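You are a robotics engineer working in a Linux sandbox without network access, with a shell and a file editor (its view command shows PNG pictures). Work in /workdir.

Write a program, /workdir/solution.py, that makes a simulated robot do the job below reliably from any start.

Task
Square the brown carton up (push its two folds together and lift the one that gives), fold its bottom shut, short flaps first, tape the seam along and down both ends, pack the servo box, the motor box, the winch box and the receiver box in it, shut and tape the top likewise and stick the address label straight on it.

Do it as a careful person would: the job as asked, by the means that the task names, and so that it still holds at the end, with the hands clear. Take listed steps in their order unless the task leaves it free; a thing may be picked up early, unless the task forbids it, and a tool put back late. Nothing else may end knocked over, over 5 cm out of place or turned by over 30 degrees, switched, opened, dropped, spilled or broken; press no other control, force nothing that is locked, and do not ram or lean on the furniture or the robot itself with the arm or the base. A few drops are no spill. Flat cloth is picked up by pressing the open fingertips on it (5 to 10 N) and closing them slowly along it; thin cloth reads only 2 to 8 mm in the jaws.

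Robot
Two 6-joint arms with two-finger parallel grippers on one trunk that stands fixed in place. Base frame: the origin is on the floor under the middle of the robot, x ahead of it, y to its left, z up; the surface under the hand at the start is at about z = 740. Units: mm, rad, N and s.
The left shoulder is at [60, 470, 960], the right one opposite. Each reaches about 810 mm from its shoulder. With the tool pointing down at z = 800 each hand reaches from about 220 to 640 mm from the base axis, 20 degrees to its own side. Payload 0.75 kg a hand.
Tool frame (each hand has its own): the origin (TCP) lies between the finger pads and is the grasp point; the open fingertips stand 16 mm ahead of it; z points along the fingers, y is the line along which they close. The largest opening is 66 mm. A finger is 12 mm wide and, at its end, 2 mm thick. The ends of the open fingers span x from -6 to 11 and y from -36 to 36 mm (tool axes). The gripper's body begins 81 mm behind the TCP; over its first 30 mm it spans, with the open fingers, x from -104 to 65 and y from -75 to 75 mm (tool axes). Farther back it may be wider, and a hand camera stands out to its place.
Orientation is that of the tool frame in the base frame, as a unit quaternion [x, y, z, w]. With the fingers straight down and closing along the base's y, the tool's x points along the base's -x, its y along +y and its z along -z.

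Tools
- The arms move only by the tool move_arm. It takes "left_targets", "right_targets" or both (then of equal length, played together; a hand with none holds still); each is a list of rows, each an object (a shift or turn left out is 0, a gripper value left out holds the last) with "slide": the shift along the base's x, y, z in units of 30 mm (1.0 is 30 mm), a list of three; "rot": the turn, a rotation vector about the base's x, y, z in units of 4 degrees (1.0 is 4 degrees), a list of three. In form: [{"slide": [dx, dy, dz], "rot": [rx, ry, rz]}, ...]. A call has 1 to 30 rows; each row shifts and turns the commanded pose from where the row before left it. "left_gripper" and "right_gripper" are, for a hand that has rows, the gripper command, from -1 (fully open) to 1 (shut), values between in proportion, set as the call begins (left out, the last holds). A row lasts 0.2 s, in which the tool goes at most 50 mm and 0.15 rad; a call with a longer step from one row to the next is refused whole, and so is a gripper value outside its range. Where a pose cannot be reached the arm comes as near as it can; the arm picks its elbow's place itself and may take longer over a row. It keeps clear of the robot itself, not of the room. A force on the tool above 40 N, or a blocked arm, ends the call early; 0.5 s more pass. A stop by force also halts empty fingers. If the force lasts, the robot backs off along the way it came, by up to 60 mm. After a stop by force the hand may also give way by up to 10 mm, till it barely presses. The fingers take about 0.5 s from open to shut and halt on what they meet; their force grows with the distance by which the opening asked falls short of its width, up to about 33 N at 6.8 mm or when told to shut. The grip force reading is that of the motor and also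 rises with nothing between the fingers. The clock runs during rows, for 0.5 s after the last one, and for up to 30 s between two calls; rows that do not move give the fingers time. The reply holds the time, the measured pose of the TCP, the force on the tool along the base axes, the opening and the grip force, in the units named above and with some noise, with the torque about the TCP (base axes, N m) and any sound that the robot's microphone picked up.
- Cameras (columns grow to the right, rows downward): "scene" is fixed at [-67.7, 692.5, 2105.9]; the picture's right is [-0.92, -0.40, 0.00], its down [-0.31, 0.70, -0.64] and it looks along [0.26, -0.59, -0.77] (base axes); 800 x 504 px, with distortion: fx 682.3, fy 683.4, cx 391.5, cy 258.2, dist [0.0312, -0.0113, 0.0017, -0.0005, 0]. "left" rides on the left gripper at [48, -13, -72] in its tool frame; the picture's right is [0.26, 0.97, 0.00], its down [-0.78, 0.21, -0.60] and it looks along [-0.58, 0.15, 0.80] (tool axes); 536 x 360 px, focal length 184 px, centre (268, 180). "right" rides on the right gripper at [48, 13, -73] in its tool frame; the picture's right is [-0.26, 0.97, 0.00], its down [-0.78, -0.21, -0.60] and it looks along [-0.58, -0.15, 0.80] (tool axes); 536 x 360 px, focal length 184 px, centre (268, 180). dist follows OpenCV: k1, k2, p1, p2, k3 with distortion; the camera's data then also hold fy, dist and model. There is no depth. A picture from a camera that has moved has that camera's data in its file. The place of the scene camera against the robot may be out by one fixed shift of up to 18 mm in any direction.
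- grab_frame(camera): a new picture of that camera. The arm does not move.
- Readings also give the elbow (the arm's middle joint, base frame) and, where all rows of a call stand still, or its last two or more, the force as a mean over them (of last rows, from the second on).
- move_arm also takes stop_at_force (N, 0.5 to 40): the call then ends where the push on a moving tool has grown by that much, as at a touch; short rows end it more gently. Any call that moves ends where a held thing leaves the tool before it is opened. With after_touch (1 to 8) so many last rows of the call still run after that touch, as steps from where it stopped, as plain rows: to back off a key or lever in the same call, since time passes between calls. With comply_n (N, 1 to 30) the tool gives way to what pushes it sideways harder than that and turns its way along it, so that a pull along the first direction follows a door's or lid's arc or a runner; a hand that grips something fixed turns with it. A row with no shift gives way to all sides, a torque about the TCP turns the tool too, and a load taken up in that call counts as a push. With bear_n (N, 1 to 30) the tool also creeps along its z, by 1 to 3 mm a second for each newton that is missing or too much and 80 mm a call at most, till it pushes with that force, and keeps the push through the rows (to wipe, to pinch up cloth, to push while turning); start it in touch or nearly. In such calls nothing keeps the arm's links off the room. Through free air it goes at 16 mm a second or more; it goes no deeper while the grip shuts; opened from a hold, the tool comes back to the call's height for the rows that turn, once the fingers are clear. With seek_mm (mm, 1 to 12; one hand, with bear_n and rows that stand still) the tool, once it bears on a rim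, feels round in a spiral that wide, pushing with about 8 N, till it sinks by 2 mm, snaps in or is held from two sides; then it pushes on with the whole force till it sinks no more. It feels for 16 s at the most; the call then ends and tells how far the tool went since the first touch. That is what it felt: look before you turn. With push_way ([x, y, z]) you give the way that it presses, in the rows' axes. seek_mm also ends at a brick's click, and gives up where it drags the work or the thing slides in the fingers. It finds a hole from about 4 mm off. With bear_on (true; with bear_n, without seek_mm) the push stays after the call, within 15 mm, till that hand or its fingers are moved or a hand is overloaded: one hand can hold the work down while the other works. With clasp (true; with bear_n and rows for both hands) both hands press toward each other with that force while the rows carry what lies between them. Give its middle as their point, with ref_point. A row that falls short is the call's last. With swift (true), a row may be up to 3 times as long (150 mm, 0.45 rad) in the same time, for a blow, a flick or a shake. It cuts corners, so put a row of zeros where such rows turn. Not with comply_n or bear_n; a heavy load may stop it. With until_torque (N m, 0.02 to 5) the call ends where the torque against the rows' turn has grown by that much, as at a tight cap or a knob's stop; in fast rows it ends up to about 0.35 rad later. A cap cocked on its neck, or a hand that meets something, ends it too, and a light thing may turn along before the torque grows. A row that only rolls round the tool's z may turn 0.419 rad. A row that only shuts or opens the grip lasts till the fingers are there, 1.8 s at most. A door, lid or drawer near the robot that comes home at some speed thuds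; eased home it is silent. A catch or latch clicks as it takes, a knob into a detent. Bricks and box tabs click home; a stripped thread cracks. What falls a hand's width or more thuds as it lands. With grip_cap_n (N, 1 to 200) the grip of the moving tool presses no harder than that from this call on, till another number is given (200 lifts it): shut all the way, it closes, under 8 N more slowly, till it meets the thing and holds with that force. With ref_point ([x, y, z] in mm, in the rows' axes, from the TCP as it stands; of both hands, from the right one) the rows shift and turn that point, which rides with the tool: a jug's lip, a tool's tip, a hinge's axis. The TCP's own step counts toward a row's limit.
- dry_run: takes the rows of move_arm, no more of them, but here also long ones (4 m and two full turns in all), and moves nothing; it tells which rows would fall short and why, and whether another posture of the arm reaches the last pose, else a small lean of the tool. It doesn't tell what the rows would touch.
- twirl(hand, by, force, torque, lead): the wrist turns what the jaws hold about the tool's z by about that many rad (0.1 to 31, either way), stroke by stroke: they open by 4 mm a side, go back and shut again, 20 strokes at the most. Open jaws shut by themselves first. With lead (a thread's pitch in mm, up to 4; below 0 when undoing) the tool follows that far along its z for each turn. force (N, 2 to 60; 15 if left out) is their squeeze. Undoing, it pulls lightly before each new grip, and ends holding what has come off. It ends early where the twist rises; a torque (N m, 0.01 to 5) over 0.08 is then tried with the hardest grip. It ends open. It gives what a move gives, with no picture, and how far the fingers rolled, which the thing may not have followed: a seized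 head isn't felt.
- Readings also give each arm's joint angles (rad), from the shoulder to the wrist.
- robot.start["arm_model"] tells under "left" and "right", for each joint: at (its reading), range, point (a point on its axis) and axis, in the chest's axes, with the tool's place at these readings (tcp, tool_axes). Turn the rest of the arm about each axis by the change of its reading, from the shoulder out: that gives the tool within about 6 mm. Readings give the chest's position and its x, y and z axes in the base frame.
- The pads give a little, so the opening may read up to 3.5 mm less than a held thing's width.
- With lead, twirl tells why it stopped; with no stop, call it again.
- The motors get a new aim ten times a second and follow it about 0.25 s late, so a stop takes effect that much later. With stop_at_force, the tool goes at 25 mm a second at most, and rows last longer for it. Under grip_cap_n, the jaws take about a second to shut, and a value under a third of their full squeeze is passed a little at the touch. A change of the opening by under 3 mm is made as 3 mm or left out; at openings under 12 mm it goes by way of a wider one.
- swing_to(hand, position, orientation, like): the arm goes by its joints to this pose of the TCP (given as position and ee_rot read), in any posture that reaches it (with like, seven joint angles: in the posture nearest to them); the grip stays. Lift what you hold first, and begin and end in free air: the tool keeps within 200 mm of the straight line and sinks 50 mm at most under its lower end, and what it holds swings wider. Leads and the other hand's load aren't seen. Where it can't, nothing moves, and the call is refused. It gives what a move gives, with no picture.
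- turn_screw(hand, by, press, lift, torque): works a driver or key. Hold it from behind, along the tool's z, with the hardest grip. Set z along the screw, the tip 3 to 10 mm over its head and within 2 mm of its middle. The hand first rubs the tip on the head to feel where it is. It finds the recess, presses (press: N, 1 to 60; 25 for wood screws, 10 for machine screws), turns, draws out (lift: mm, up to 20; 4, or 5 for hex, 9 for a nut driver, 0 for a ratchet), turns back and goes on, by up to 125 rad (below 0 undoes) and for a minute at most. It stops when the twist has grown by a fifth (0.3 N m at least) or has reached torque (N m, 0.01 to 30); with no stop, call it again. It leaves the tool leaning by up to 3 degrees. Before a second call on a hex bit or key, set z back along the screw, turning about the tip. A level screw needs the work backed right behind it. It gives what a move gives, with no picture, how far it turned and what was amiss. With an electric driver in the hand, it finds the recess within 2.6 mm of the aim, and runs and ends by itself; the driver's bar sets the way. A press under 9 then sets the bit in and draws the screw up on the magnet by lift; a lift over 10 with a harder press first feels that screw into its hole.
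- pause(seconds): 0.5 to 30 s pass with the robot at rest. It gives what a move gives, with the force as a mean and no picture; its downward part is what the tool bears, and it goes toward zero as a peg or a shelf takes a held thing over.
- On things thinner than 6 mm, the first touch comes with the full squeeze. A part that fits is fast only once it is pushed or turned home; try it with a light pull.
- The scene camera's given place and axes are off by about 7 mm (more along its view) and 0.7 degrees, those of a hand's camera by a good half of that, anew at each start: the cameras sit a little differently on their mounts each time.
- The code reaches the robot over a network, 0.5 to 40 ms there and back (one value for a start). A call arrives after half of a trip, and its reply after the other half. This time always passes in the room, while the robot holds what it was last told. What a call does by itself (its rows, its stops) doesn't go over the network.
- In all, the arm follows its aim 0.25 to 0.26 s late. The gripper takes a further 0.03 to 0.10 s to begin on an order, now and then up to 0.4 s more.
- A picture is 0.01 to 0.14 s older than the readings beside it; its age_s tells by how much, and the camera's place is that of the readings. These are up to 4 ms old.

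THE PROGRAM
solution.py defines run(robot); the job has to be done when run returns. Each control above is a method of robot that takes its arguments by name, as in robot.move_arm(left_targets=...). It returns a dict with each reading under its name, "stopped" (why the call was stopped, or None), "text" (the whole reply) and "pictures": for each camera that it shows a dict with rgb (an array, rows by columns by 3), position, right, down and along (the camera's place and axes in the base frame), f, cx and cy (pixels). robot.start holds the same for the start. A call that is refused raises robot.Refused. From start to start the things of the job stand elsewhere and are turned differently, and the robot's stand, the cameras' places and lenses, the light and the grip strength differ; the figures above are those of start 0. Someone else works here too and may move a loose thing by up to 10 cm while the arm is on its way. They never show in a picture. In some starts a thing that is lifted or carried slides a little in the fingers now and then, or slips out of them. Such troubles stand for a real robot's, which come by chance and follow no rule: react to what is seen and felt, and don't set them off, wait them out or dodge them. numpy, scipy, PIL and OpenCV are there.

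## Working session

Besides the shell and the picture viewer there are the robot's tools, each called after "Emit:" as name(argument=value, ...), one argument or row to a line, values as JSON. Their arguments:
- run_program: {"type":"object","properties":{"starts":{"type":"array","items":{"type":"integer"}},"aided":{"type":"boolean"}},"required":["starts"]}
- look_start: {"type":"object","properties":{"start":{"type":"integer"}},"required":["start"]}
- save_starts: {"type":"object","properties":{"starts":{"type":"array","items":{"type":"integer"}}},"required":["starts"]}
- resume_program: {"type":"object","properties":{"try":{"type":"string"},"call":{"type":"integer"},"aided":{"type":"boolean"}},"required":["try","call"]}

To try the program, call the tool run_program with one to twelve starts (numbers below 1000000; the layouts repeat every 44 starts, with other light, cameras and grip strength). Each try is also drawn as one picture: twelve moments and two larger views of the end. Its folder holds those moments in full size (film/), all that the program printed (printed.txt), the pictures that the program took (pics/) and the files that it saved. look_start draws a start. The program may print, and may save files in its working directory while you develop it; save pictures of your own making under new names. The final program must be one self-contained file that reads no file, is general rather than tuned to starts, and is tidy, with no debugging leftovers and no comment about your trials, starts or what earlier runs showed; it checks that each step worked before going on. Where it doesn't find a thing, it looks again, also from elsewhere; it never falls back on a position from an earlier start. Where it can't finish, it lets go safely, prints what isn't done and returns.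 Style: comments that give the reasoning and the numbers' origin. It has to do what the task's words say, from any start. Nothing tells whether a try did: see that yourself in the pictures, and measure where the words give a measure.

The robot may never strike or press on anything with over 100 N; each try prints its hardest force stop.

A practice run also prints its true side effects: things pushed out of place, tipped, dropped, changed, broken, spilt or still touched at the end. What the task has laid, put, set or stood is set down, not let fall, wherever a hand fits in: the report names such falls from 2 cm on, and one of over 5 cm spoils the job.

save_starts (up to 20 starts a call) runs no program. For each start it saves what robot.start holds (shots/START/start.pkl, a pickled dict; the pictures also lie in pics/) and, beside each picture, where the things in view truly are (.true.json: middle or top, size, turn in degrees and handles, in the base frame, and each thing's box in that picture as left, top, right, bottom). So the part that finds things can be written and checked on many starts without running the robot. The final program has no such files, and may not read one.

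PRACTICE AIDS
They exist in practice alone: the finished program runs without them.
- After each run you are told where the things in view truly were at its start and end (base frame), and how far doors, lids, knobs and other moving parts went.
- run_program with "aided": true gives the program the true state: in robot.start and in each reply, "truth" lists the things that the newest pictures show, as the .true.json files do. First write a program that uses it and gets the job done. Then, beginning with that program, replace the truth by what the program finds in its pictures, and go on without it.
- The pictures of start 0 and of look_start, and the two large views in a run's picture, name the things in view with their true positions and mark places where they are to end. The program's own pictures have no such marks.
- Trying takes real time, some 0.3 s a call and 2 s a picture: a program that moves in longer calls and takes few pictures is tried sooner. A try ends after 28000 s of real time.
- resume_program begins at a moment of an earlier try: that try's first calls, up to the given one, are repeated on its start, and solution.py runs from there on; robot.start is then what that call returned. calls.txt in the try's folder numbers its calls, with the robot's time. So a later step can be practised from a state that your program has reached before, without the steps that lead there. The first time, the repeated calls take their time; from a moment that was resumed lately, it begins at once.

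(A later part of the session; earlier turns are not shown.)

```bash
cd /workdir; sed -n 1,430p src/p8_steps.py
```

```text
# ---------------------------------------------------------------- places for the work

TURNING_YAW = 10 * RAD       # its ends then point at the two hands
WORK_YAW = 52 * RAD          # the left hand can then hold the carton while the gun goes down either end
PACKING_YAW = 85 * RAD


def work_place(job):
    """Where the carton is shut: as near to the left arm as board and feeder allow.

    It keeps as far from the table's edge as the board does, and 30 mm from the robot's stand. The
    hand must fit beside the gun.
    """
    room, (x, y, _) = Blocks(job.room(without=GOODS)), job.home['board'].p
    x = max(x + 5, 352)
    for y in np.arange(min(y - 200, max(-140, job.home['tape gun'].p[1] + 270)), -400, -5):
        K = Carton.standing((x, y), WORK_YAW, 'bottom').rim
        outline = [(*K([u * 124, v * 87, 0])[:2], z, 0) for u in (-1, 0, 1) for v in (-1, 0, 1) for z in (TABLE + 5, TABLE + 70)]
        if room.clearance(np.array(outline)) > 22:
            return vec(x, y)
    raise Trouble('there is no free place for the carton')


def tipping_place(job):
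    """Unsquared, the carton is 300 mm long."""
    x, y = work_place(job)
    return vec(x, min(y, job.places['board'].p[1] - 290))


def turning_place(job):
    """With its ends toward the two arms, the carton keeps 40 mm from the board and leaves the hand room by the gun."""
    return vec(job.home['board'].p[0] + 40, min(job.places['board'].p[1] - 272, max(-115, job.places['tape gun'].p[1] + 300)))


def packing_place(job):
    """Side on and well to the right of the board, so that a box can be put down between the two."""
    return vec(job.home['board'].p[0] + 5, max(job.places['tape gun'].p[1] + 190, min(job.places['board'].p[1] - 370, -200)))


# ---------------------------------------------------------------- squaring the carton up

def under_fold(angle, lead, below):
    """A finger's place (y, z) under the right fold, which turns about the front wall's edge."""
    return -LONG / 2 + lead - WIDE * np.cos(angle * RAD), WIDE * np.sin(angle * RAD) - below


def stand_at_folds(job, plans, places, enough):
    """Brings a hand to each fold, at the best of these places along them.

    The left fingertips stand on the table, or the carton would slip under them.
    """
    both = max(possible(plans, places), key=lambda both: min(enough, both[0].room, both[1].room))
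    stop, path = job.confirm('carton', *map(job.enter, both))
    job.body.move({job.left: stop[1:], job.right: path[1:2]}, step=10)
    job.body.move({job.left: stop[1:], job.right: path[1:2]})
    return job.touch(job.left), path


@patient
def crack_carton(job, force, skew):
    """Pushes the flat carton's folds together and lifts the right one till the walls have given.

    The push opens it only by the 3 mm that its line lies above the lower creases. So the fingers
    stand upright, where they meet both layers, and rock through that.
    """
    body, left, right = job.body, job.left, job.right
    C = job.carton.pose
    way = C.R[:, 1]
    body.hands({left: 0, right: 0})
    # Angle of the walls, lean of the tool and push in N.
    steps = ((1.2, -2, force), (7, 6, force), (16, 8, 0.6 * force), (29, 8, 6), (42, 8, 2), (55, 8, 2))
    ajar = job.carton.shear / RAD - 2
    risen = Carton(C, 52 * RAD).blocks()

    def plans(x):
        stops = [[placed(TIP, R, C([x, y, z])) for y, z in ((132, 35), (130, 5))]
                 for R in leans((-60, -75, -90), (12, 18, 24), (0, 150, 180, 210), C.R)]
        pushes = [[placed(TIP, C.R @ rx((across + skew) * RAD) @ ry(along * RAD) @ DOWN @ rz(roll),
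                          C([np.clip(x, -34, 34), y, z]))
                   for across, (y, z) in [(-2, (-304, 30)), (-2, (-303, 5))]
                   + [(across, under_fold(max(a, ajar), 4, 1.5 + a / 6)) for a, across, _ in steps]]
                  for along in (0, -15, 15) for roll in (0, np.pi)]
        return job.plan(left, stops, job.room() + risen), job.plan(right, pushes)

    stop, path = stand_at_folds(job, plans, (-34, 0, -64, 34), 8)
    lift = Z * (job.touch(right).p[2] - path[1].p[2] + 5)
    pushes = [right.braced(pose.shifted(lift), way * s[2]) for pose, s in zip(path[2:], steps)]
    # The left arm is not led, and soon left alone: stretched out, it would read its own friction as a force of 25 N.
    body.move({left: [left.braced(stop, -way * s[2], standing=True) for s in steps[:3]], right: pushes[:3]},
              press=body.arms, unled=[left], step=4)
    body.move({right: pushes[3:]}, press=[right], step=5)
    body.go(right, *[pose.shifted(-way * 4) for pose in path[6:3:-1]], path[1].shifted(Z * 25), path[0].shifted(Z * 40), step=10)
    retreat(body, left, way * 14 + Z * 4, -90 * stop.R[:, 2])
    job.carton = job.carton.sheared(12 * RAD)


@patient
def open_carton(job):
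    """Lifts the right fold of the cracked carton up and over, well past square."""
    body, left, right = job.body, job.left, job.right
    C, shear = job.carton.pose, job.carton.shear / RAD
    body.hands({left: 0, right: OPEN})
    first = under_fold(shear, -16, min(10, 3 * shear - 4))
    rise = [under_fold(a, 14, min(14, a)) for a in np.linspace(shear, 70, 7)]
    # Creases spring back to 0.4 of their largest fold. On the way over, the carton is slid to the
    # right, to keep its left wall off the goods.
    over = [under_fold(a, slid - CARD / np.sin(a * RAD) + 18 / np.tan(a * RAD), below)
            for a, slid, below in ((90, 11, 14), (98, 8, 15), (108, 5, 16), (134, -35, 10),
                                   (120, -35, 18), (105, -35, 16), (92, -35, 12), (90, -36, 2))]
    risen = Carton(C, 88 * RAD).blocks()

    def plans(x):
        stops = [[placed(TIP, R, C([x, y, z])) for y, z in ((134, 35), (130, 7))]
                 for R in leans((-75, -90, -105), (30, 35, 42), (30, 120, 150, 180, 210), C.R)]
        pushes = [[placed(TIP - Y * OPEN / 2 * np.sign(R[1, 1]), R, C([np.clip(x, -34, 34), y, z]))
                   for y, z in [np.add(first, (-3, 35)), first] + rise + over]
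                  for R in (C.R @ rx(20 * RAD) @ ry(along * RAD) @ DOWN @ rz(roll)
                            for along in (0, -15, 15, -28) for roll in (0, np.pi))]
        return job.plan(left, stops, job.room() + risen), job.plan(right, pushes)

    stop, path = stand_at_folds(job, plans, (-34, 0, 34, -64, 64, -74), 10)
    body.push(right, path[2:10], step=6)
    # The other finger now presses on top, so that the table's friction can take the left hand's place.
    job.touch(right)
    job.bear(right, 16)
    retreat(body, left, -50 * stop.R[:, 2], C.R @ vec(0, 120, 130))
    body.push(right, path[10:12], step=7, bear_n=10, push_way=[0, 0, -1])
    body.push(right, path[12:13], step=7)
    body.push(right, path[13:15], step=7)
    body.push(right, path[15:], step=3)
    retreat(body, right, C.R @ vec(0, -12, 12), Z * 60)
    job.carton = job.carton.sheared(77 * RAD).moved(Pose(-52 * C.R[:, 1]))


def tumbled(carton, edge, away, place, yaw, steps):
    """The carton as it tips `away` over an edge on the table, while it is dragged to a place and yaw.

    A step is the angle that it has tipped by, the part of the drag that is done, and the edge's height.
    """
    def moved(shift, angle, part, lift=0):
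        R = rz(part * carton.swing_to(yaw)) @ turn(np.cross(Z, away) * angle * RAD)
        return carton.moved(placed(edge, R, edge + part * shift + Z * lift))

    shift = np.r_[place - moved(0, 90, 1).middle[:2], 0]
    return [moved(shift, *step) for step in steps]


def pinch_flaps(job, *arms):
    """A flap between the shut jaws reads 2 mm."""
    job.body.hands({arm: 0 for arm in arms})
    if min(arm.width for arm in arms) < 1:
        raise Trouble('a flap is not in the jaws')


def leave_flaps(job, *arms):
    job.body.hands({arm: 50 for arm in arms})
    for arm in arms:
        retreat(job.body, arm, -70 * arm.pose.R[:, 2])


@patient
def tip_up(job, end, place, yaw):
    """Takes the lying carton by the upper flap of that end, and stands it on the other end."""
    body, right = job.body, job.right
    carton = job.carton
    away = carton.pose.R[:, 0] * (1 if end == 'bottom' else -1)
    low = Pose(vec(*carton.middle[:2], TABLE), frame(Z, x=away))
    edge = low([HIGH / 2 + (FLAP if end == 'bottom' else CARD), 0, 0])
    # At about 55 degrees the edge is right under the hand and would jam if it dragged, so there it is lifted.
    way = tumbled(carton, edge, low.R[:, 0], place, yaw,
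                  ((25, 0.05), (38, 0.3, 6), (50, 0.75, 14), (55, 1, 14), (58, 1, 2), (70, 1, 1), (80, 1), (90, 1)))
    # The flap is taken in line with the carton's weight. It is bent up, as the hand cannot lie level.
    crease = low @ Pose((-HIGH / 2, 0, WIDE * np.sin(carton.shear) + CARD / 2))
    paths = []
    for R in leans((0, 15, 30, 45, -15, -30), [90], (90, 270)):
        grip = Pose((-60, 0, 0), R)
        first = crease @ Pose(R=ry(27 * RAD)) @ grip
        paths.append([(first @ Pose((0, 0, -50))).shifted(-Z * 14), first.shifted(-Z * 14), first]
                     + [step.pose @ carton.pose.inv() @ crease @ grip for step in way])
    body.hands({right: 60})
    path, = job.confirm('carton', job.reach(right, paths))
    body.go(right, path[1], step=10, within=2)
    body.go(right, path[2], step=4, grips={right: 0}, rest=2)
    pinch_flaps(job, right)
    job.carton = Carton.standing(place, way[-1].yaw, end, job.carton.shear, carton.folds)
    body.carry(right, path[3:], step=12)
    leave_flaps(job, right)


def sliding(carton, place, yaw, shear):
    """The standing carton on its way to a place, yaw and shear."""
    middle, shift = carton.middle, np.r_[place - carton.middle[:2], 0]
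    return [carton.sheared(carton.shear + t * (shear - carton.shear))
            .moved(placed(middle, rz(t * carton.swing_to(yaw)), middle + t * shift)) for t in (0, 0.33, 0.67, 1)]


def flap_paths(way, flap, spot, skews, bends=(0,)):
    """A hand's ways on to a spot of an upright flap, which it may bend outward, and on with the cartons of `way`."""
    paths = []
    for bent, skew, face in product(bends, skews, (Z, -Z)):
        grip = Pose((*spot, 0), frame(rz(skew * RAD) @ -X, y=face))
        poses = [carton.folded({flap: -bent * RAD} if bent else {}).plate(flap) @ grip for carton in way]
        over = Pose(way[0].plate(flap)(grip.p), poses[0].R)
        paths.append([over @ Pose((0, 0, spot[0] - FLAP - 32)), over] + poses)
    return paths


@patient
def draw_square(job, place, yaw):
    """Each hand pinches a short flap toward a blunt corner; they draw the carton square, and to its place.

    The right hand then bends its flap in and keeps hold of it.
    """
    body, way = job.body, sliding(job.carton, place, yaw, 91 * RAD)
    near, far = job.carton.upper_flaps[:2]
    way += [way[-1].folded({far: a * RAD}) for a in (20, 40)]
    body.hands({job.left: OPEN, job.right: 50})
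    # The right hand passes between the long flaps only with its camera on the near side. The left cannot reach that far upright.
    right, left = job.confirm('carton', job.reach(job.right, flap_paths(way, far, (68, -30), (10, 4))[::2]),
                              job.reach(job.left, flap_paths(way[:4], near, (48, -46), (0, -12, 12), (22, 33, 44))))
    body.go(job.right, right[1], step=12, within=2.5)
    body.go(job.left, left[1], step=12, within=3)
    body.move({job.left: left[2:3], job.right: right[2:3]}, step=7, grips=dict.fromkeys(body.arms, 0), rest=2)
    pinch_flaps(job, *body.arms)
    job.carton = way[3]
    body.move({job.left: left[3:], job.right: right[3:6]}, step=6)
    body.move({job.left: left[-1:], job.right: right[5:]}, step=7)
    # The left flap keeps half of the bend that it was taken with.
    job.carton = way[-1].folded({near: np.arcsin(job.carton.plate(near).R[:, 2] @ left[-1].R[:, 2]) / -2})
    leave_flaps(job, job.left)
    return right[-2]


@patient
def crease_short(job):
    """The left hand pushes its short flap right in, in line with the right hand's hold."""
    K, flap = job.carton.rim, job.carton.upper_flaps[0]
    job.body.hands({job.left: 0})
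    push, = job.confirm('carton', short_push(job, K.local(job.right.pose.p)[1]))
    job.body.push(job.left, push[1:], step=7)
    leave_short(job)
    job.carton = job.carton.folded({flap: SPRUNG})


def square_up(job, place, yaw):
    """The carton would spring back at the next touch. Short flaps that lean in between the long ones keep it square."""
    eased = draw_square(job, place, yaw)
    job.find('carton', [job.left])
    crease_short(job)
    job.body.go(job.right, eased, step=7)
    leave_flaps(job, job.right)
    job.carton = job.carton.folded({job.carton.upper_flaps[1]: 25 * RAD})


@patient
def shift_carton(job, place, yaw):
    """Slides the open, standing carton to a place, by a flap."""
    carton, right = job.carton, job.right
    # The flap has about 3 degrees of play in the jaws.
    way = sliding(carton, place, yaw + np.clip(carton.swing_to(yaw), -3 * RAD, 3 * RAD), carton.shear)
    job.body.hands({right: 44})
    path, = job.confirm('carton', job.reach(right, [path for flap in carton.upper_flaps if carton.fold(flap) < 35
                                                    for path in flap_paths(way, flap, (60, 0), (0, -20, 20, -40, 40))]))
    job.body.go(right, path[1], step=12, within=2)
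    pinch_flaps(job, right)
    job.carton = way[-1]
    job.body.carry(right, path[3:], step=12)
    leave_flaps(job, right)


# ---------------------------------------------------------------- folding an end shut

def on_short(side, angle, reach, along, off=3.0):
    """A point `off` outside a short flap that is folded by `angle`, in the rim's frame."""
    c, s = np.cos(angle * RAD), np.sin(angle * RAD)
    return vec(side * (LONG / 2 - reach * s + off * c), along, -CARD + reach * c + off * s)


def on_long(side, angle, reach, along, off=3.0):
    c, s = np.cos(angle * RAD), np.sin(angle * RAD)
    return vec(along, side * (WIDE / 2 - reach * s + off * c), reach * c + off * s)


SPRUNG = 52 * RAD      # where a flap comes to rest that was folded right in


def folding(job, flap):
    """A flap's angles, from where it is to right in."""
    return np.linspace(min(job.carton.fold(flap), 60), 91, 7)


def short_push(job, line):
    """Brings the left hand before the short flap on its side, to push it in along a line of the rim's frame."""
    K, shorts = job.carton.rim, job.carton.upper_flaps[:2]
    angles = folding(job, shorts[0])
    points = [on_short(-1, angles[0], 64, line, 45)] + [on_short(-1, a, 64 - a / 7, line) for a in angles]
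    return job.reach(job.left, [[placed(TIP, R, K(point)) for point in points]
                                for R in leans((0, -12, -25), (45, 55, 65, 72), (0, 90, 180, 270), K.R)],
                     job.room() + job.carton.blocks(shorts))


def leave_short(job):
    K = job.carton.rim
    retreat(job.body, job.left, K.R @ vec(-15, 0, 20), K.R @ vec(-90, 0, 40), step=14)


@patient
def fold_shorts(job):
    """Pushes the short flaps against each other, and leaves the right jaws as a wedge between their edges.

    Every flap springs back when let go, and the carton slides at a touch. So each push has a
    counter-push, and each flap is held till the next one lies on it.
    """
    body, left, right = job.body, job.left, job.right
    shorts = job.carton.upper_flaps[:2]
    angles = folding(job, shorts[1])
    body.hands({left: 0, right: OPEN})
    line = -9      # as far from the first long flap as the hand's camera allows

    def pose(point, finger=0, tilt=0):
        K = job.carton.rim
        return placed(TIP - Y * finger, K.R @ rx(tilt * RAD) @ frame(-Z, x=-Y), K(point))

    paths = [[pose(on_short(1, a, reach, line, off), 34, tilt * max(0, 1 - a / 60))
              for a, reach, off in [(angles[0], 110, 30), (angles[0], 68, 30)] + [(a, 68 + a / 15, 3) for a in angles]]
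             for tilt in (0, 15, 25)]
    wedge, push = job.confirm('carton', job.reach(right, paths), short_push(job, line))
    body.go(right, wedge[1], step=12, within=2)
    body.move({left: push[1:], right: wedge[2:]}, step=7)
    job.carton = job.carton.folded({flap: np.pi / 2 for flap in shorts})
    # The weaker flap has given first, and the carton has slid that way.
    match = job.track('carton', job.glance('carton'))
    x, _, z = job.carton.rim.local(left.pose(TIP))
    if match.refuted or not -100 < x < -40 or z > 16:
        raise Trouble('the carton has slid from under the fingers')
    body.go(right, *[pose((x, line, z)) for x, z in ((2, -6), (0, -15), (0, -23))], step=5)
    leave_short(job)


@patient
def fold_first_long(job):
    """A push would only slide the carton, so the left hand takes the flap by its end, turns it in and keeps hold."""
    body, left, right = job.body, job.left, job.right
    flap = job.carton.upper_flaps[2]
    way = sliding(job.carton, work_place(job), WORK_YAW, job.carton.shear)
    # From 38 degrees on it holds the short flaps, and the carton is drawn back to its place. At 68 the lower finger meets them.
    steps = [carton.rim @ Pose((0, WIDE / 2, 0), rx(max(a, carton.fold(flap)) * RAD))
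             for carton, a in zip(way[:1] * 2 + way + way[-1:], (-30, 19, 38, 48, 58, 68, 38))]
    paths = []
    for slant, face in product((0, 12, 24, 36, -10), (Y, -Y)):
        grip = Pose((8 - LONG / 2, 0, 68), ry(slant * RAD) @ frame(X, y=face))
        paths.append([steps[0] @ grip @ Pose((0, 0, -48))] + [step @ grip for step in steps])
    body.hands({left: 36})
    path, = job.confirm('carton', job.reach(left, paths))
    body.go(left, path[1], step=8, within=2)
    pinch_flaps(job, left)
    body.push(left, path[2:4], step=7)
    if right.pose.p[2] < steps[0].p[2] + 20:
        body.go(right, right.pose.shifted(Z * 140), step=15, grips={right: 56})
    body.push(left, path[4:-1], step=7)
    job.carton = way[-1].folded({flap: 65 * RAD})
    return path[-1]


@patient
def fold_second_long(job):
    """The upper right finger folds the last flap and stays on it; the lower one backs the wall."""
    body, right = job.body, job.right
    K, flap = job.carton.rim, job.carton.upper_flaps[3]
    angles, paths = folding(job, flap), []
    for R in leans((90, 105, 120), (35, 45), (90, 270), K.R):
        across = R[:, 1] * np.sign(R[2, 1]) * OPEN
        last = across @ K.R[:, 1] - CARD
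        points = [on_long(-1, angles[0], 66, -45, 35)] + [on_long(-1, a, np.interp(a, (0, 91), (70, last)), -45) for a in angles]
        paths.append([placed(TIP, R, K(point) - across / 2) for point in points])
    body.hands({right: OPEN})
    path, = job.confirm('carton', job.reach(right, paths, job.room() + job.carton.blocks([flap])))
    body.push(right, path[1:5], step=7)
    body.push(right, path[5:], step=7)
    job.bear(right, 14)
    job.carton = job.carton.folded({flap: np.pi / 2})


@patient
def hold_seam(job):
    """One left finger folds the first long flap right down; the other lands on the second one."""
    body, left, right = job.body, job.left, job.right
    K, flap = job.carton.rim, job.carton.upper_flaps[2]
    angles, paths = folding(job, flap), []
    for R in leans((0, -12, -24), (35, 45, 55, 65), (0, 180), K.R):
        across = R[:, 1] * np.sign(R[:, 1] @ K.R[:, 1]) * 62
        x = -97 + across @ K.R[:, 0]
        points = [on_long(1, angles[0], 66, x, 24)] + [on_long(1, a, np.interp(a, (30, 91), (68, 56)), x, 5) for a in angles]
        paths.append([placed(TIP, R, K(point) - across / 2) for point in points])
    body.hands({left: 60})
    hold, = job.confirm('carton', job.reach(left, paths, job.room() + job.carton.blocks([flap])))
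    body.push(left, hold[1:], step=7)
    job.bear(left, 16)
    if right.pose.p[2] < K.p[2] + 40:
        retreat(body, right, K.R @ vec(0, -12, 30), K.R @ vec(30, -40, 80))
    job.carton = job.carton.folded({flap: np.pi / 2})


def fold_shut(job):
    """Short flaps first, then the long ones; the left hand stays on the seam."""
    def check(free, *least):
        job.find('carton', [free])
        if any(job.carton.fold(flap) < angle for flap, angle in zip(job.carton.upper_flaps[2:], least)):
            raise Trouble('a flap has not stayed down')

    first, second = job.carton.upper_flaps[2:]
    if max(job.carton.fold(first), job.carton.fold(second)) < 22:
        fold_shorts(job)
    if min(job.carton.fold(first), job.carton.fold(second)) < 80:
        eased = fold_first_long(job)
        check(job.right, 45)
        fold_second_long(job)
        job.body.go(job.left, eased, step=7)
        leave_flaps(job, job.left)
        job.carton = job.carton.folded({first: 36 * RAD})
        check(job.left, 20, 75)
    hold_seam(job)
    check(job.right, 80, 80)


# ---------------------------------------------------------------- taping

ROLLER = vec(141.5, -50.5, 0)
GUN_BALLS = np.array([(x, -18, 0, 22) for x in (-135, -100, -65, -30)]
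```

```bash
cd /workdir; sed -n 431,850p src/p8_steps.py
```

```text
                     + [(40, 7, 0, 58), (100, -40, 0, 30), (135, -45, 0, 28)], float)
END, TOP = LONG / 2 + CARD + 12, 14.5      # where the roller's middle is when it touches an end wall or the top


def gun_grip(slant):
    """At the root of the handle, next to the gun's weight, where it does not swivel in the jaws.

    With the fingers slanted away from the roller, the wrist stays well bent along the seam.
    """
    return Pose((-47, -18.7, -2), ry(slant * RAD) @ DOWN @ rz(np.pi))


def within_roll(arm, grip):
    """The wrist's roll has a gap just where the gun's grip falls; a thing that is taken askew turns into line."""
    grips = [Pose(grip.p, rz(askew * RAD) @ grip.R) for askew in sorted(range(-16, 17, 2), key=abs)]
    return next((g for g in grips if arm.postures(g) and arm.postures(g.shifted(Z * 70))), grip)


@patient
def take_gun(job):
    body, right, gun = job.body, job.right, job.pose('tape gun')
    slant = next((s for s in (13, 9, 5, 0, -10) if right.slack((gun @ gun_grip(s)).shifted(Z * 60)) > 20), -25)
    grip = within_roll(right, gun @ gun_grip(slant))
    body.hands({right: OPEN})
    (_, grip), = job.confirm('tape gun', job.reach(right, [[grip.shifted(Z * 60), grip]], job.carton.blocks(), []))
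    body.go(right, grip, step=10, within=2, grips={right: 50})
    if not 17 < body.grip(right, 0) < 26:
        raise Trouble('the tape gun is not in the jaws')
    job.origin['tape gun'] = job.home['tape gun']
    job.take('tape gun', right, GUN_BALLS, gun_grip(slant).inv())
    body.carry(right, [grip.shifted(Z * 30)], step=6)
    body.carry(right, [grip.shifted(Z * 110)], step=15)
    job.track('tape gun', job.glance('tape gun'), 4)


def put_back(job, name):
    """Sets what a hand holds down where it was taken. It may have slid in the jaws, so it is looked at on the way."""
    for above in (130, 70):
        job.track(name, job.glance(name), 5)
        arm, pose = job.held[name]
        grip = within_roll(arm, job.origin[name] @ pose.inv())
        travel(job.body, arm, grip.shifted(Z * above), job.everything(), margin=15, within=2)
    job.body.carry(arm, [grip.shifted(Z * 8)], step=12)
    job.body.push(arm, [grip.shifted(-Z * 4)], step=3)
    job.body.grip(arm, min(OPEN, arm.width + 30))
    job.leave(name, grip @ pose)
    job.body.go(arm, grip.shifted(Z * 90), step=15)


def aimed(job, angle, x, z):
    """The tool's pose with the roller at (x, z) of the rim, and the gun pointing `angle` down from the seam."""
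    K = job.carton.rim
    return placed(ROLLER, K.R @ ry(angle * RAD) @ rx(np.pi / 2), K([x, 0, z])) @ job.held['tape gun'][1].inv()


def tape_plan(job):
    way = [aimed(job, *stop) for stop in ((130, END + 45, -66), (130, END + 28, -66), (130, END, TOP), (86, 100, TOP),
                                          (86, -END, TOP), (30, -END, 0), (30, -END, -45))]
    plan = job.plan(job.right, [way[:2]], beyond=way[2:])
    if min(abs(q[4]) for q in job.right.traced(plan.posture, between(way)) or [[0] * 6]) < 0.25:
        raise Trouble('the wrist would come straight along the seam')
    return plan


def run_tape(job, plan):
    """One strip: up the right end, along the seam and down the left end.

    The gun twists in the jaws like a spring. Held aslant to the card, it evens out the roller's push.
    """
    body, left, right = job.body, job.left, job.right
    gun = partial(aimed, job)

    def look():
        views = job.glance('carton')
        job.track('carton', views, 4)
        job.track('tape gun', views, 3)

    def roll(way, force, *path, step=7):
        body.push(right, path, step=step, bear_n=force, push_way=(job.carton.rim.R @ way).tolist())

    def free(*path):
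        """Off the card; the push has left the arm's aim off, so each pose is reached before the next."""
        right.lag = np.zeros(6)
        for pose in path:
            body.carry(right, [pose], step=7, within=3)

    job.enter(plan)
    look()
    body.carry(right, [gun(130, END + 28, -66), gun(130, END + 3, -66)], step=10)
    roll(-X, 4, *[gun(130, END, -66)] * 4, gun(130, END, 4), step=5)
    free(gun(120, END + 3, TOP + 4), gun(86, END - 18, TOP + 3))
    roll(-Z, 5, *[gun(86, END - 18, TOP)] * 4, gun(86, -20, TOP))

    # The tape now holds the flaps. The left hand makes way, and holds the carton beside the seam.
    K = job.carton.rim
    body.go(left, left.pose.shifted(Z * 60), step=15)
    pin_down(job, K, ((-70, 62), (-50, 62)), leans((-60, -75, -90), (45, 55, 65), (0, 90, 180, 270), K.R))
    roll(-Z, 5, gun(86, 14 - END, TOP))
    free(gun(70, 8 - END, TOP + 4), gun(45, -END - 4, TOP), gun(30, -END - 3, -2))
    roll(X, 3, *[gun(30, -END, -2)] * 4, gun(30, -END, -41), step=5)
    # Tipped forward, the gun brings its blade on to the tape.
    for a in (44, 52, 58, 64):
        roll(X, 3, gun(a, -END, -41), step=5)
    free(gun(55, -END - 25, -41), gun(55, -END - 40, 40))
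    body.carry(right, [gun(75, -END - 40, 110)], step=15)
    retreat(body, left, Z * 70)


def pin_down(job, top, spots, axes=None):
    """The left fingertips press on one of these spots of a level face, and stay there."""
    job.body.hands({job.left: 0})
    paths = [[placed(TIP, R, top([x, y, z])) for z in (35, 7)] for x, y in spots
             for R in axes or leans((-55, -80, -105), (40, 52, 64), (0, 180, 90, 270))]
    job.body.go(job.left, job.reach(job.left, paths, job.everything(), []).path[1], step=8, within=2)
    job.bear(job.left, 20)


def tape_shows(job, view):
    """For spots along the seam and down both ends: whether the view shows them a stronger orange than the card beside."""
    spots = [(side * (LONG + CARD) / 2, z) for side in (-1, 1) for z in (-12, -26, -40)] + [(x, CARD) for x in range(-110, 111, 20)]
    points = job.carton.rim([[(x, y, z) for y in (-12, 12, -40, 40)] for x, z in spots])
    pixels, depth = view.pixels(points), view.camera().local(points)[..., 2]
    clear = (np.abs(view.cast(job.things(), pixels.reshape(-1, 2))[0].reshape(depth.shape) - depth) < 12) & (sampled(view.clear, pixels) > 0.99)
    orange = tint(sampled(cv2.blur(view.image, (3, 3)), pixels)).sum(-1)
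    # Tape stands out by 0.3 to 0.6, and bare card by under 0.1.
    return clear.all(1) & (orange[:, :2].min(1) - orange[:, 2:].mean(1) > 0.15)


def tape_holds(job):
    """The hands look at the ends and the seam till tape has shown all along. Where it glares it shows only from elsewhere."""
    K, shown = job.carton.rim, False
    for (x, z, tilts, aside), arm in product(((115, -15, (45, 55), 0), (40, 0, (15, 30), 0), (115, -15, (40, 60), 35)), job.body.arms):
        inward = K.yaw / RAD + 180 * (arm is job.right) - arm.side * aside
        try:
            view = job.look(arm, K([-arm.side * x, 0, z]), (inward - 15, inward, inward + 15), tilts, (210, 270), gaze=10)
        except Trouble:
            continue
        job.track('carton', [view], 3)
        shown |= tape_shows(job, view)
        if shown.all():
            return True
    return False


def shut_and_tape(job):
    fold_shut(job)
    for attempt in range(3):
        try:
            take_gun(job)
            plan = tape_plan(job)
            break
        except Trouble:
            if attempt == 2:
                raise
            let_go(job, job.right)
    run_tape(job, plan)
    put_back(job, 'tape gun')


def return_gun(job):
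    take_gun(job)
    put_back(job, 'tape gun')


# ---------------------------------------------------------------- turning the carton over

@patient
def slide_shut(job, place, yaw):
    """Both open hands clasp the shut carton's ends and take it along the table."""
    body = job.body
    line = job.carton.rim @ Pose((0, 0, -26))
    end = Pose(vec(*place, line.p[2]), rz(yaw - np.pi / 2))
    way = [line.toward(end, t) for t in (0, 0.33, 0.67, 1)]
    body.hands({arm: OPEN for arm in body.arms})
    plans = []
    for arm in body.arms:
        side, options = -arm.side, []
        for face, tilt, aslant in product((1, -1), (80, 70, 60, 50), (0, 18)):
            R = rx(side * aslant * RAD) @ ry(-side * tilt * RAD) @ frame(-side * X, y=face * Y)
            tool = placed(TIP, R, (side * (LONG / 2 + 10), 0, 0))
            off = tool.shifted(X * side * 14)
            options.append([way[0] @ off @ Pose((0, 0, -35)), way[0] @ off] + [step @ tool for step in way] + [end @ off])
        plans.append(job.reach(arm, options))
    paths = dict(zip(body.arms, job.confirm('carton', *plans)))
    body.move({arm: path[1:3] for arm, path in paths.items()}, step=8)
    if body.move({arm: path[2:3] * 8 + path[3:-1] for arm, path in paths.items()}, step=12, press=body.arms, clasp=True, bear_n=3):
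        raise Trouble('the hands were stopped while they held the carton')
    job.carton = job.carton.moved(end @ line.inv())
    for arm in body.arms:
        arm.lag = np.zeros(6)
    body.move({arm: path[-1:] for arm, path in paths.items()}, step=6)
    for arm in body.arms:
        retreat(body, arm, -60 * arm.pose.R[:, 2])


@patient
def lay_down(job, place):
    """Takes the near flap that the carton stands on by its right end, and lays the carton on its far wall.

    No other part of the shut carton fits the jaws. The inner finger pushes the short flap aside
    and wedges between the two, so the carton is pinned down while it goes in and comes out.
    """
    body, left, right = job.body, job.left, job.right
    carton = job.carton
    K = carton.rim
    edge = vec(*K([0, WIDE / 2 + CARD / 2, 0])[:2], TABLE)
    paths = []
    for yaw, tilt in product((5, -5, 15), (24, 30)):
        way = tumbled(carton, edge, K.R[:, 1], place, yaw * RAD, ((5, 0.05), (20, 0.25), (45, 0.6), (70, 0.9), (90, 1)))
        grip = Pose(vec(*K([LONG / 2 - 8, -WIDE / 2, 0])[:2], TABLE + 42), K.R @ ry(-tilt * RAD) @ frame(-X, x=-Z))
        held = [step.pose @ carton.pose.inv() @ grip for step in way]
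        paths.append([grip @ Pose((0, 0, -60)), grip @ Pose((0, 0, -40)), grip] + held + [held[-1] @ Pose((0, 0, -60))])
    body.hands({right: 34})
    plan = job.reach(right, paths)
    path, = job.confirm('carton', plan)
    pin_down(job, job.carton.rim, [(-85, -62)])
    body.go(right, path[1], step=10, within=2)
    body.go(right, path[2], step=4, within=3)
    pinch_flaps(job, right)
    retreat(body, left, Z * 40, vec(-20, 150, 90))
    body.carry(right, path[3:-1], step=10)
    job.carton = job.carton.moved(path[-2] @ path[2].inv())
    pin_down(job, Pose(job.carton.middle + Z * (WIDE + CARD) / 2, rz(job.carton.yaw)), [(-25, 85)])
    body.grip(right, 16)
    body.go(right, path[-1], step=6)
    retreat(body, left, Z * 40, vec(-20, 190, 110))


# ---------------------------------------------------------------- packing

def height(box):
    return 2 * np.abs(box.pose.R[2]) @ box.half


def box_grips(box, slants):
    """Tool poses on a box, in its own frame. A slant leans the fingers toward the camera, about the jaws' line."""
    up = np.argmax(np.abs(box.pose.R[2]))
    point = box.pose.p + Z * max(box.half[up] - 14, 20 - box.half[up])
    return [box.pose.inv() @ Pose(point, frame(-Z, y=way * box.pose.R[:, k]) @ ry(slant * RAD))
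            for k in range(3) if k != up and box.half[k] < 27 for way in (1, -1) for slant in slants]


def from_above(pose):
    return [pose.shifted(Z * 55), pose]


def free_slot(job):
    """The top of the lower of two stacks, in the rim's frame. The hand fits in only along the carton's middle line."""
    slots = [vec(54, 0, CARD - HIGH), vec(-54, 0, CARD - HIGH)]
    for name in job.packed:
        x, _, z = job.carton.rim.local(job.pose(name).p) + Z * height(job.block(name)) / 2
        if z > slots[int(x < 0)][2]:
            slots[int(x < 0)] = vec(np.sign(x) * np.clip(abs(x), 44, 64), 0, z)
    return min(slots, key=lambda slot: round(slot[2]))


def into_carton(job, box, grip):
    """The ways in which the hand can bring a box to its slot: along its fingers, with its back toward the middle."""
    K, slot, hand = job.carton.rim, free_slot(job), box.pose @ grip
    under = Pose(box.pose.p - Z * height(box) / 2, frame(Z, y=hand.R[:, 1]))
    ends = [K @ Pose(slot, rz(flip)) @ under.inv() @ hand for flip in (0, np.pi)]
    return [[end.shifted(Z * 205 - K.R[:, 0] * slot[0] * 0.7), end] for end in ends]


def ease(plans):
    """How comfortable plans are, in mm of clearance; a nearly stretched arm counts as tight."""
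    return min(min(plan.room, 3 + min(map(plan.arm.slack, plan.path)) / 8) for plan in plans)


def packing_plans(job, name, box):
    """The right hand's way to a box and from there into the carton."""
    others = job.room(without=[name]) + job.carton.blocks()

    def plans(grip):
        return (job.plan(job.right, [from_above(box.pose @ grip)], others, []),
                job.plan(job.right, into_carton(job, box, grip), job.everything(), [], enough=8))

    return max(possible(plans, box_grips(box, (8, 15, 22, -24, -32))), key=ease)


def relay_plans(job, name):
    """The left hand's way to a box and from there to a spot where the right hand can take it."""
    box, board = job.block(name), job.block('board')
    others = job.room(without=[name]) + job.carton.blocks()
    long = box.pose.R[:, np.argmax(box.half * (np.abs(box.pose.R[2]) < 0.5))]
    R = rz(np.arctan(long[0] / long[1])) @ box.pose.R

    def plans(y):
        spot = vec(job.home['board'].p[0] - 60, y, TABLE)
        outside = np.max(np.abs(board.pose.local(spot)[:2]) - board.half[:2])
        there = Block(Pose(spot + Z * (height(box) / 2 + height(board) * (outside < 0)), R), 2 * box.half)
        if -25 < outside < 45 or any(np.linalg.norm((job.pose(n).p - spot)[:2]) < 85 for n in GOODS if n != name):
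            raise Trouble('there is no free spot for the %s' % name)
        onward = ease(packing_plans(job, name, there))
        both = max(possible(lambda grip: [job.plan(job.left, [from_above(b.pose @ grip)], others, []) for b in (box, there)],
                            box_grips(box, (0, 18, 32, -18, -32, -45))), key=ease)
        return min(onward, ease(both)) - abs(y) / 200, both

    return max(possible(plans, np.arange(-125, 101, 25)), key=lambda found: found[0])[1]


def carry_box(job, name, take, put):
    """Picks a box up and sets it down, along two planned paths."""
    body, arm, box = job.body, take.arm, job.block(name)
    width = 2 * np.abs(take.path[1].R[:, 1] @ box.pose.R) @ box.half
    (above, grip), = job.confirm(name, job.enter(take))
    body.go(arm, grip, step=10, within=2)
    if not width - 6 < body.grip(arm, width - 7) < width + 3:
        raise Trouble('the %s is not in the jaws' % name)
    job.origin[name] = job.pose(name)
    job.take(name, arm, np.array([[0, 0, 0, np.linalg.norm(box.half) - 6]]), take.path[1].inv() @ box.pose)
    body.carry(arm, [above], step=10)
    job.enter(put)
    above, end = job.confirm('carton', put)[0] if arm is job.right else put.path
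    job.track(name, job.glance(name), 3)
    body.carry(arm, [end.toward(above, 0.5)], step=12)
    body.carry(arm, [end.shifted(Z * 6)], step=10)
    job.touch(arm)
    job.leave(name)
    body.grip(arm, width + 14)
    arm.lag = np.zeros(6)
    body.go(arm, end.toward(above, 0.5), above, step=12)


@patient
def pack_box(job, name):
    """What the right hand cannot reach with ease, the left one first brings nearer."""
    job.body.hands({arm: OPEN for arm in job.body.arms})
    try:
        plans = packing_plans(job, name, job.block(name))
    except Trouble:
        plans = None
    if plans and ease(plans) > (0 if name in job.origin else 3.5):
        carry_box(job, name, *plans)
    else:
        carry_box(job, name, *relay_plans(job, name))
        retreat(job.body, job.left, vec(-20, 170, 130))


# ---------------------------------------------------------------- the label

LABEL = SIZES['label'][0]
BITE = 14.0      # how far the fingertips reach over the label's end


def label_hand(grip, near, slope):
    """The tool's pose when the label's near third, which is stiff in the jaws, slopes down from the frame `near`."""
    return near @ Pose(R=ry(slope * RAD)) @ Pose((BITE, 0, 0)) @ grip


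def label_place(job):
    """The middle of the left top flap, along the seam."""
    return job.carton.rim @ Pose((0, WIDE / 4, CARD))


def laying(job, grip):
    """The way down. The far end lands first and then stays where it is."""
    third, slope, poses = LABEL / 3, 32, []
    for droop, above in ((46, 25), (46, 0), (30, 0), (15, 0), (0, 0)):
        c, s = 2 * np.cos(droop * RAD) + np.cos(slope * RAD), 2 * np.sin(droop * RAD) + np.sin(slope * RAD)
        poses.append(label_hand(grip, label_place(job) @ Pose((LABEL / 2 - third * c, 0, third * s + above)), slope))
    return poses


@patient
def take_label(job):
    """Pinches the end that stands out of the feeder, and draws the label off."""
    body, left = job.body, job.left
    near = job.pose('feeder') @ Pose((-LABEL / 2, 0, 0))

    def plans(grip):
        low, shut = (label_hand(grip, near @ Pose((x, 0, z)), 25) for x, z in ((1, 6), (3, 16)))
        take = [low.shifted(-near.R[:, 0] * 40), low, shut, shut.shifted(near.R @ vec(-100, 0, 70))]
        return job.plan(left, [take], job.everything(), []), job.plan(left, [laying(job, grip)]), grip

    grips = [placed(TIP, R, (0, 0, 0)) for R in leans((0, -15, -30), [90], (90, 270))]
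    take, _, grip = max(possible(plans, grips), key=lambda found: ease(found[:2]))
    body.hands({left: 22})
    path, = job.confirm('feeder', job.enter(take))
    body.go(left, path[1], step=6, within=1.5)
    body.go(left, path[2], step=3, grips={left: 0}, rest=3)
    left.load = np.column_stack([grip.local([(x, y, -x / 4) for x in (5, 45, 85) for y in (-30, 0, 30)]), [11] * 9])
    body.go(left, path[3], step=6)
    return grip


@patient
def stick_label(job, grip):
    """The right fingertips stick the label's far end down, the left hand lets go, and the rest is pressed on."""
    body, left, right = job.body, job.left, job.right
    path, = job.confirm('carton', job.reach(left, [laying(job, grip)]))
    K = label_place(job)
    job.look(right, K([0, 0, 40]), (110, 140, 170), (25, 45), (200, 260))
    body.go(left, path[1], step=5, within=1.5)
    body.go(left, *path[2:], step=4, within=1.5)
    left.load = None
    body.hands({right: 0})
    press = job.reach(right, [[placed(TIP, R, K([38, 0, z])) for z in (35, 5)]
                              for R in leans((40, 70, 100), (0, 15, 30), (0, 90, 180, 270))]).path[1]
    body.go(right, press, step=8, within=2)
    job.bear(right, 8)
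    body.go(left, path[-1].shifted(Z * 5), step=2, grips={left: 13}, rest=3)
    body.go(left, path[-1].shifted(K.R @ vec(-30, 0, 9)), step=4)
    retreat(body, left, K.R @ vec(-30, 0, 60), vec(0, 120, 60))
    for x in (-38, -76):
        spot = press.shifted(K.R[:, 0] * x)
        right.lag = np.zeros(6)
        body.go(right, right.pose.shifted(Z * 30), spot.shifted(Z * 25), spot, step=8, within=2)
        job.bear(right, 8)
    retreat(body, right, Z * 120)
    job.packed['label'] = job.carton.pose.inv() @ K
```

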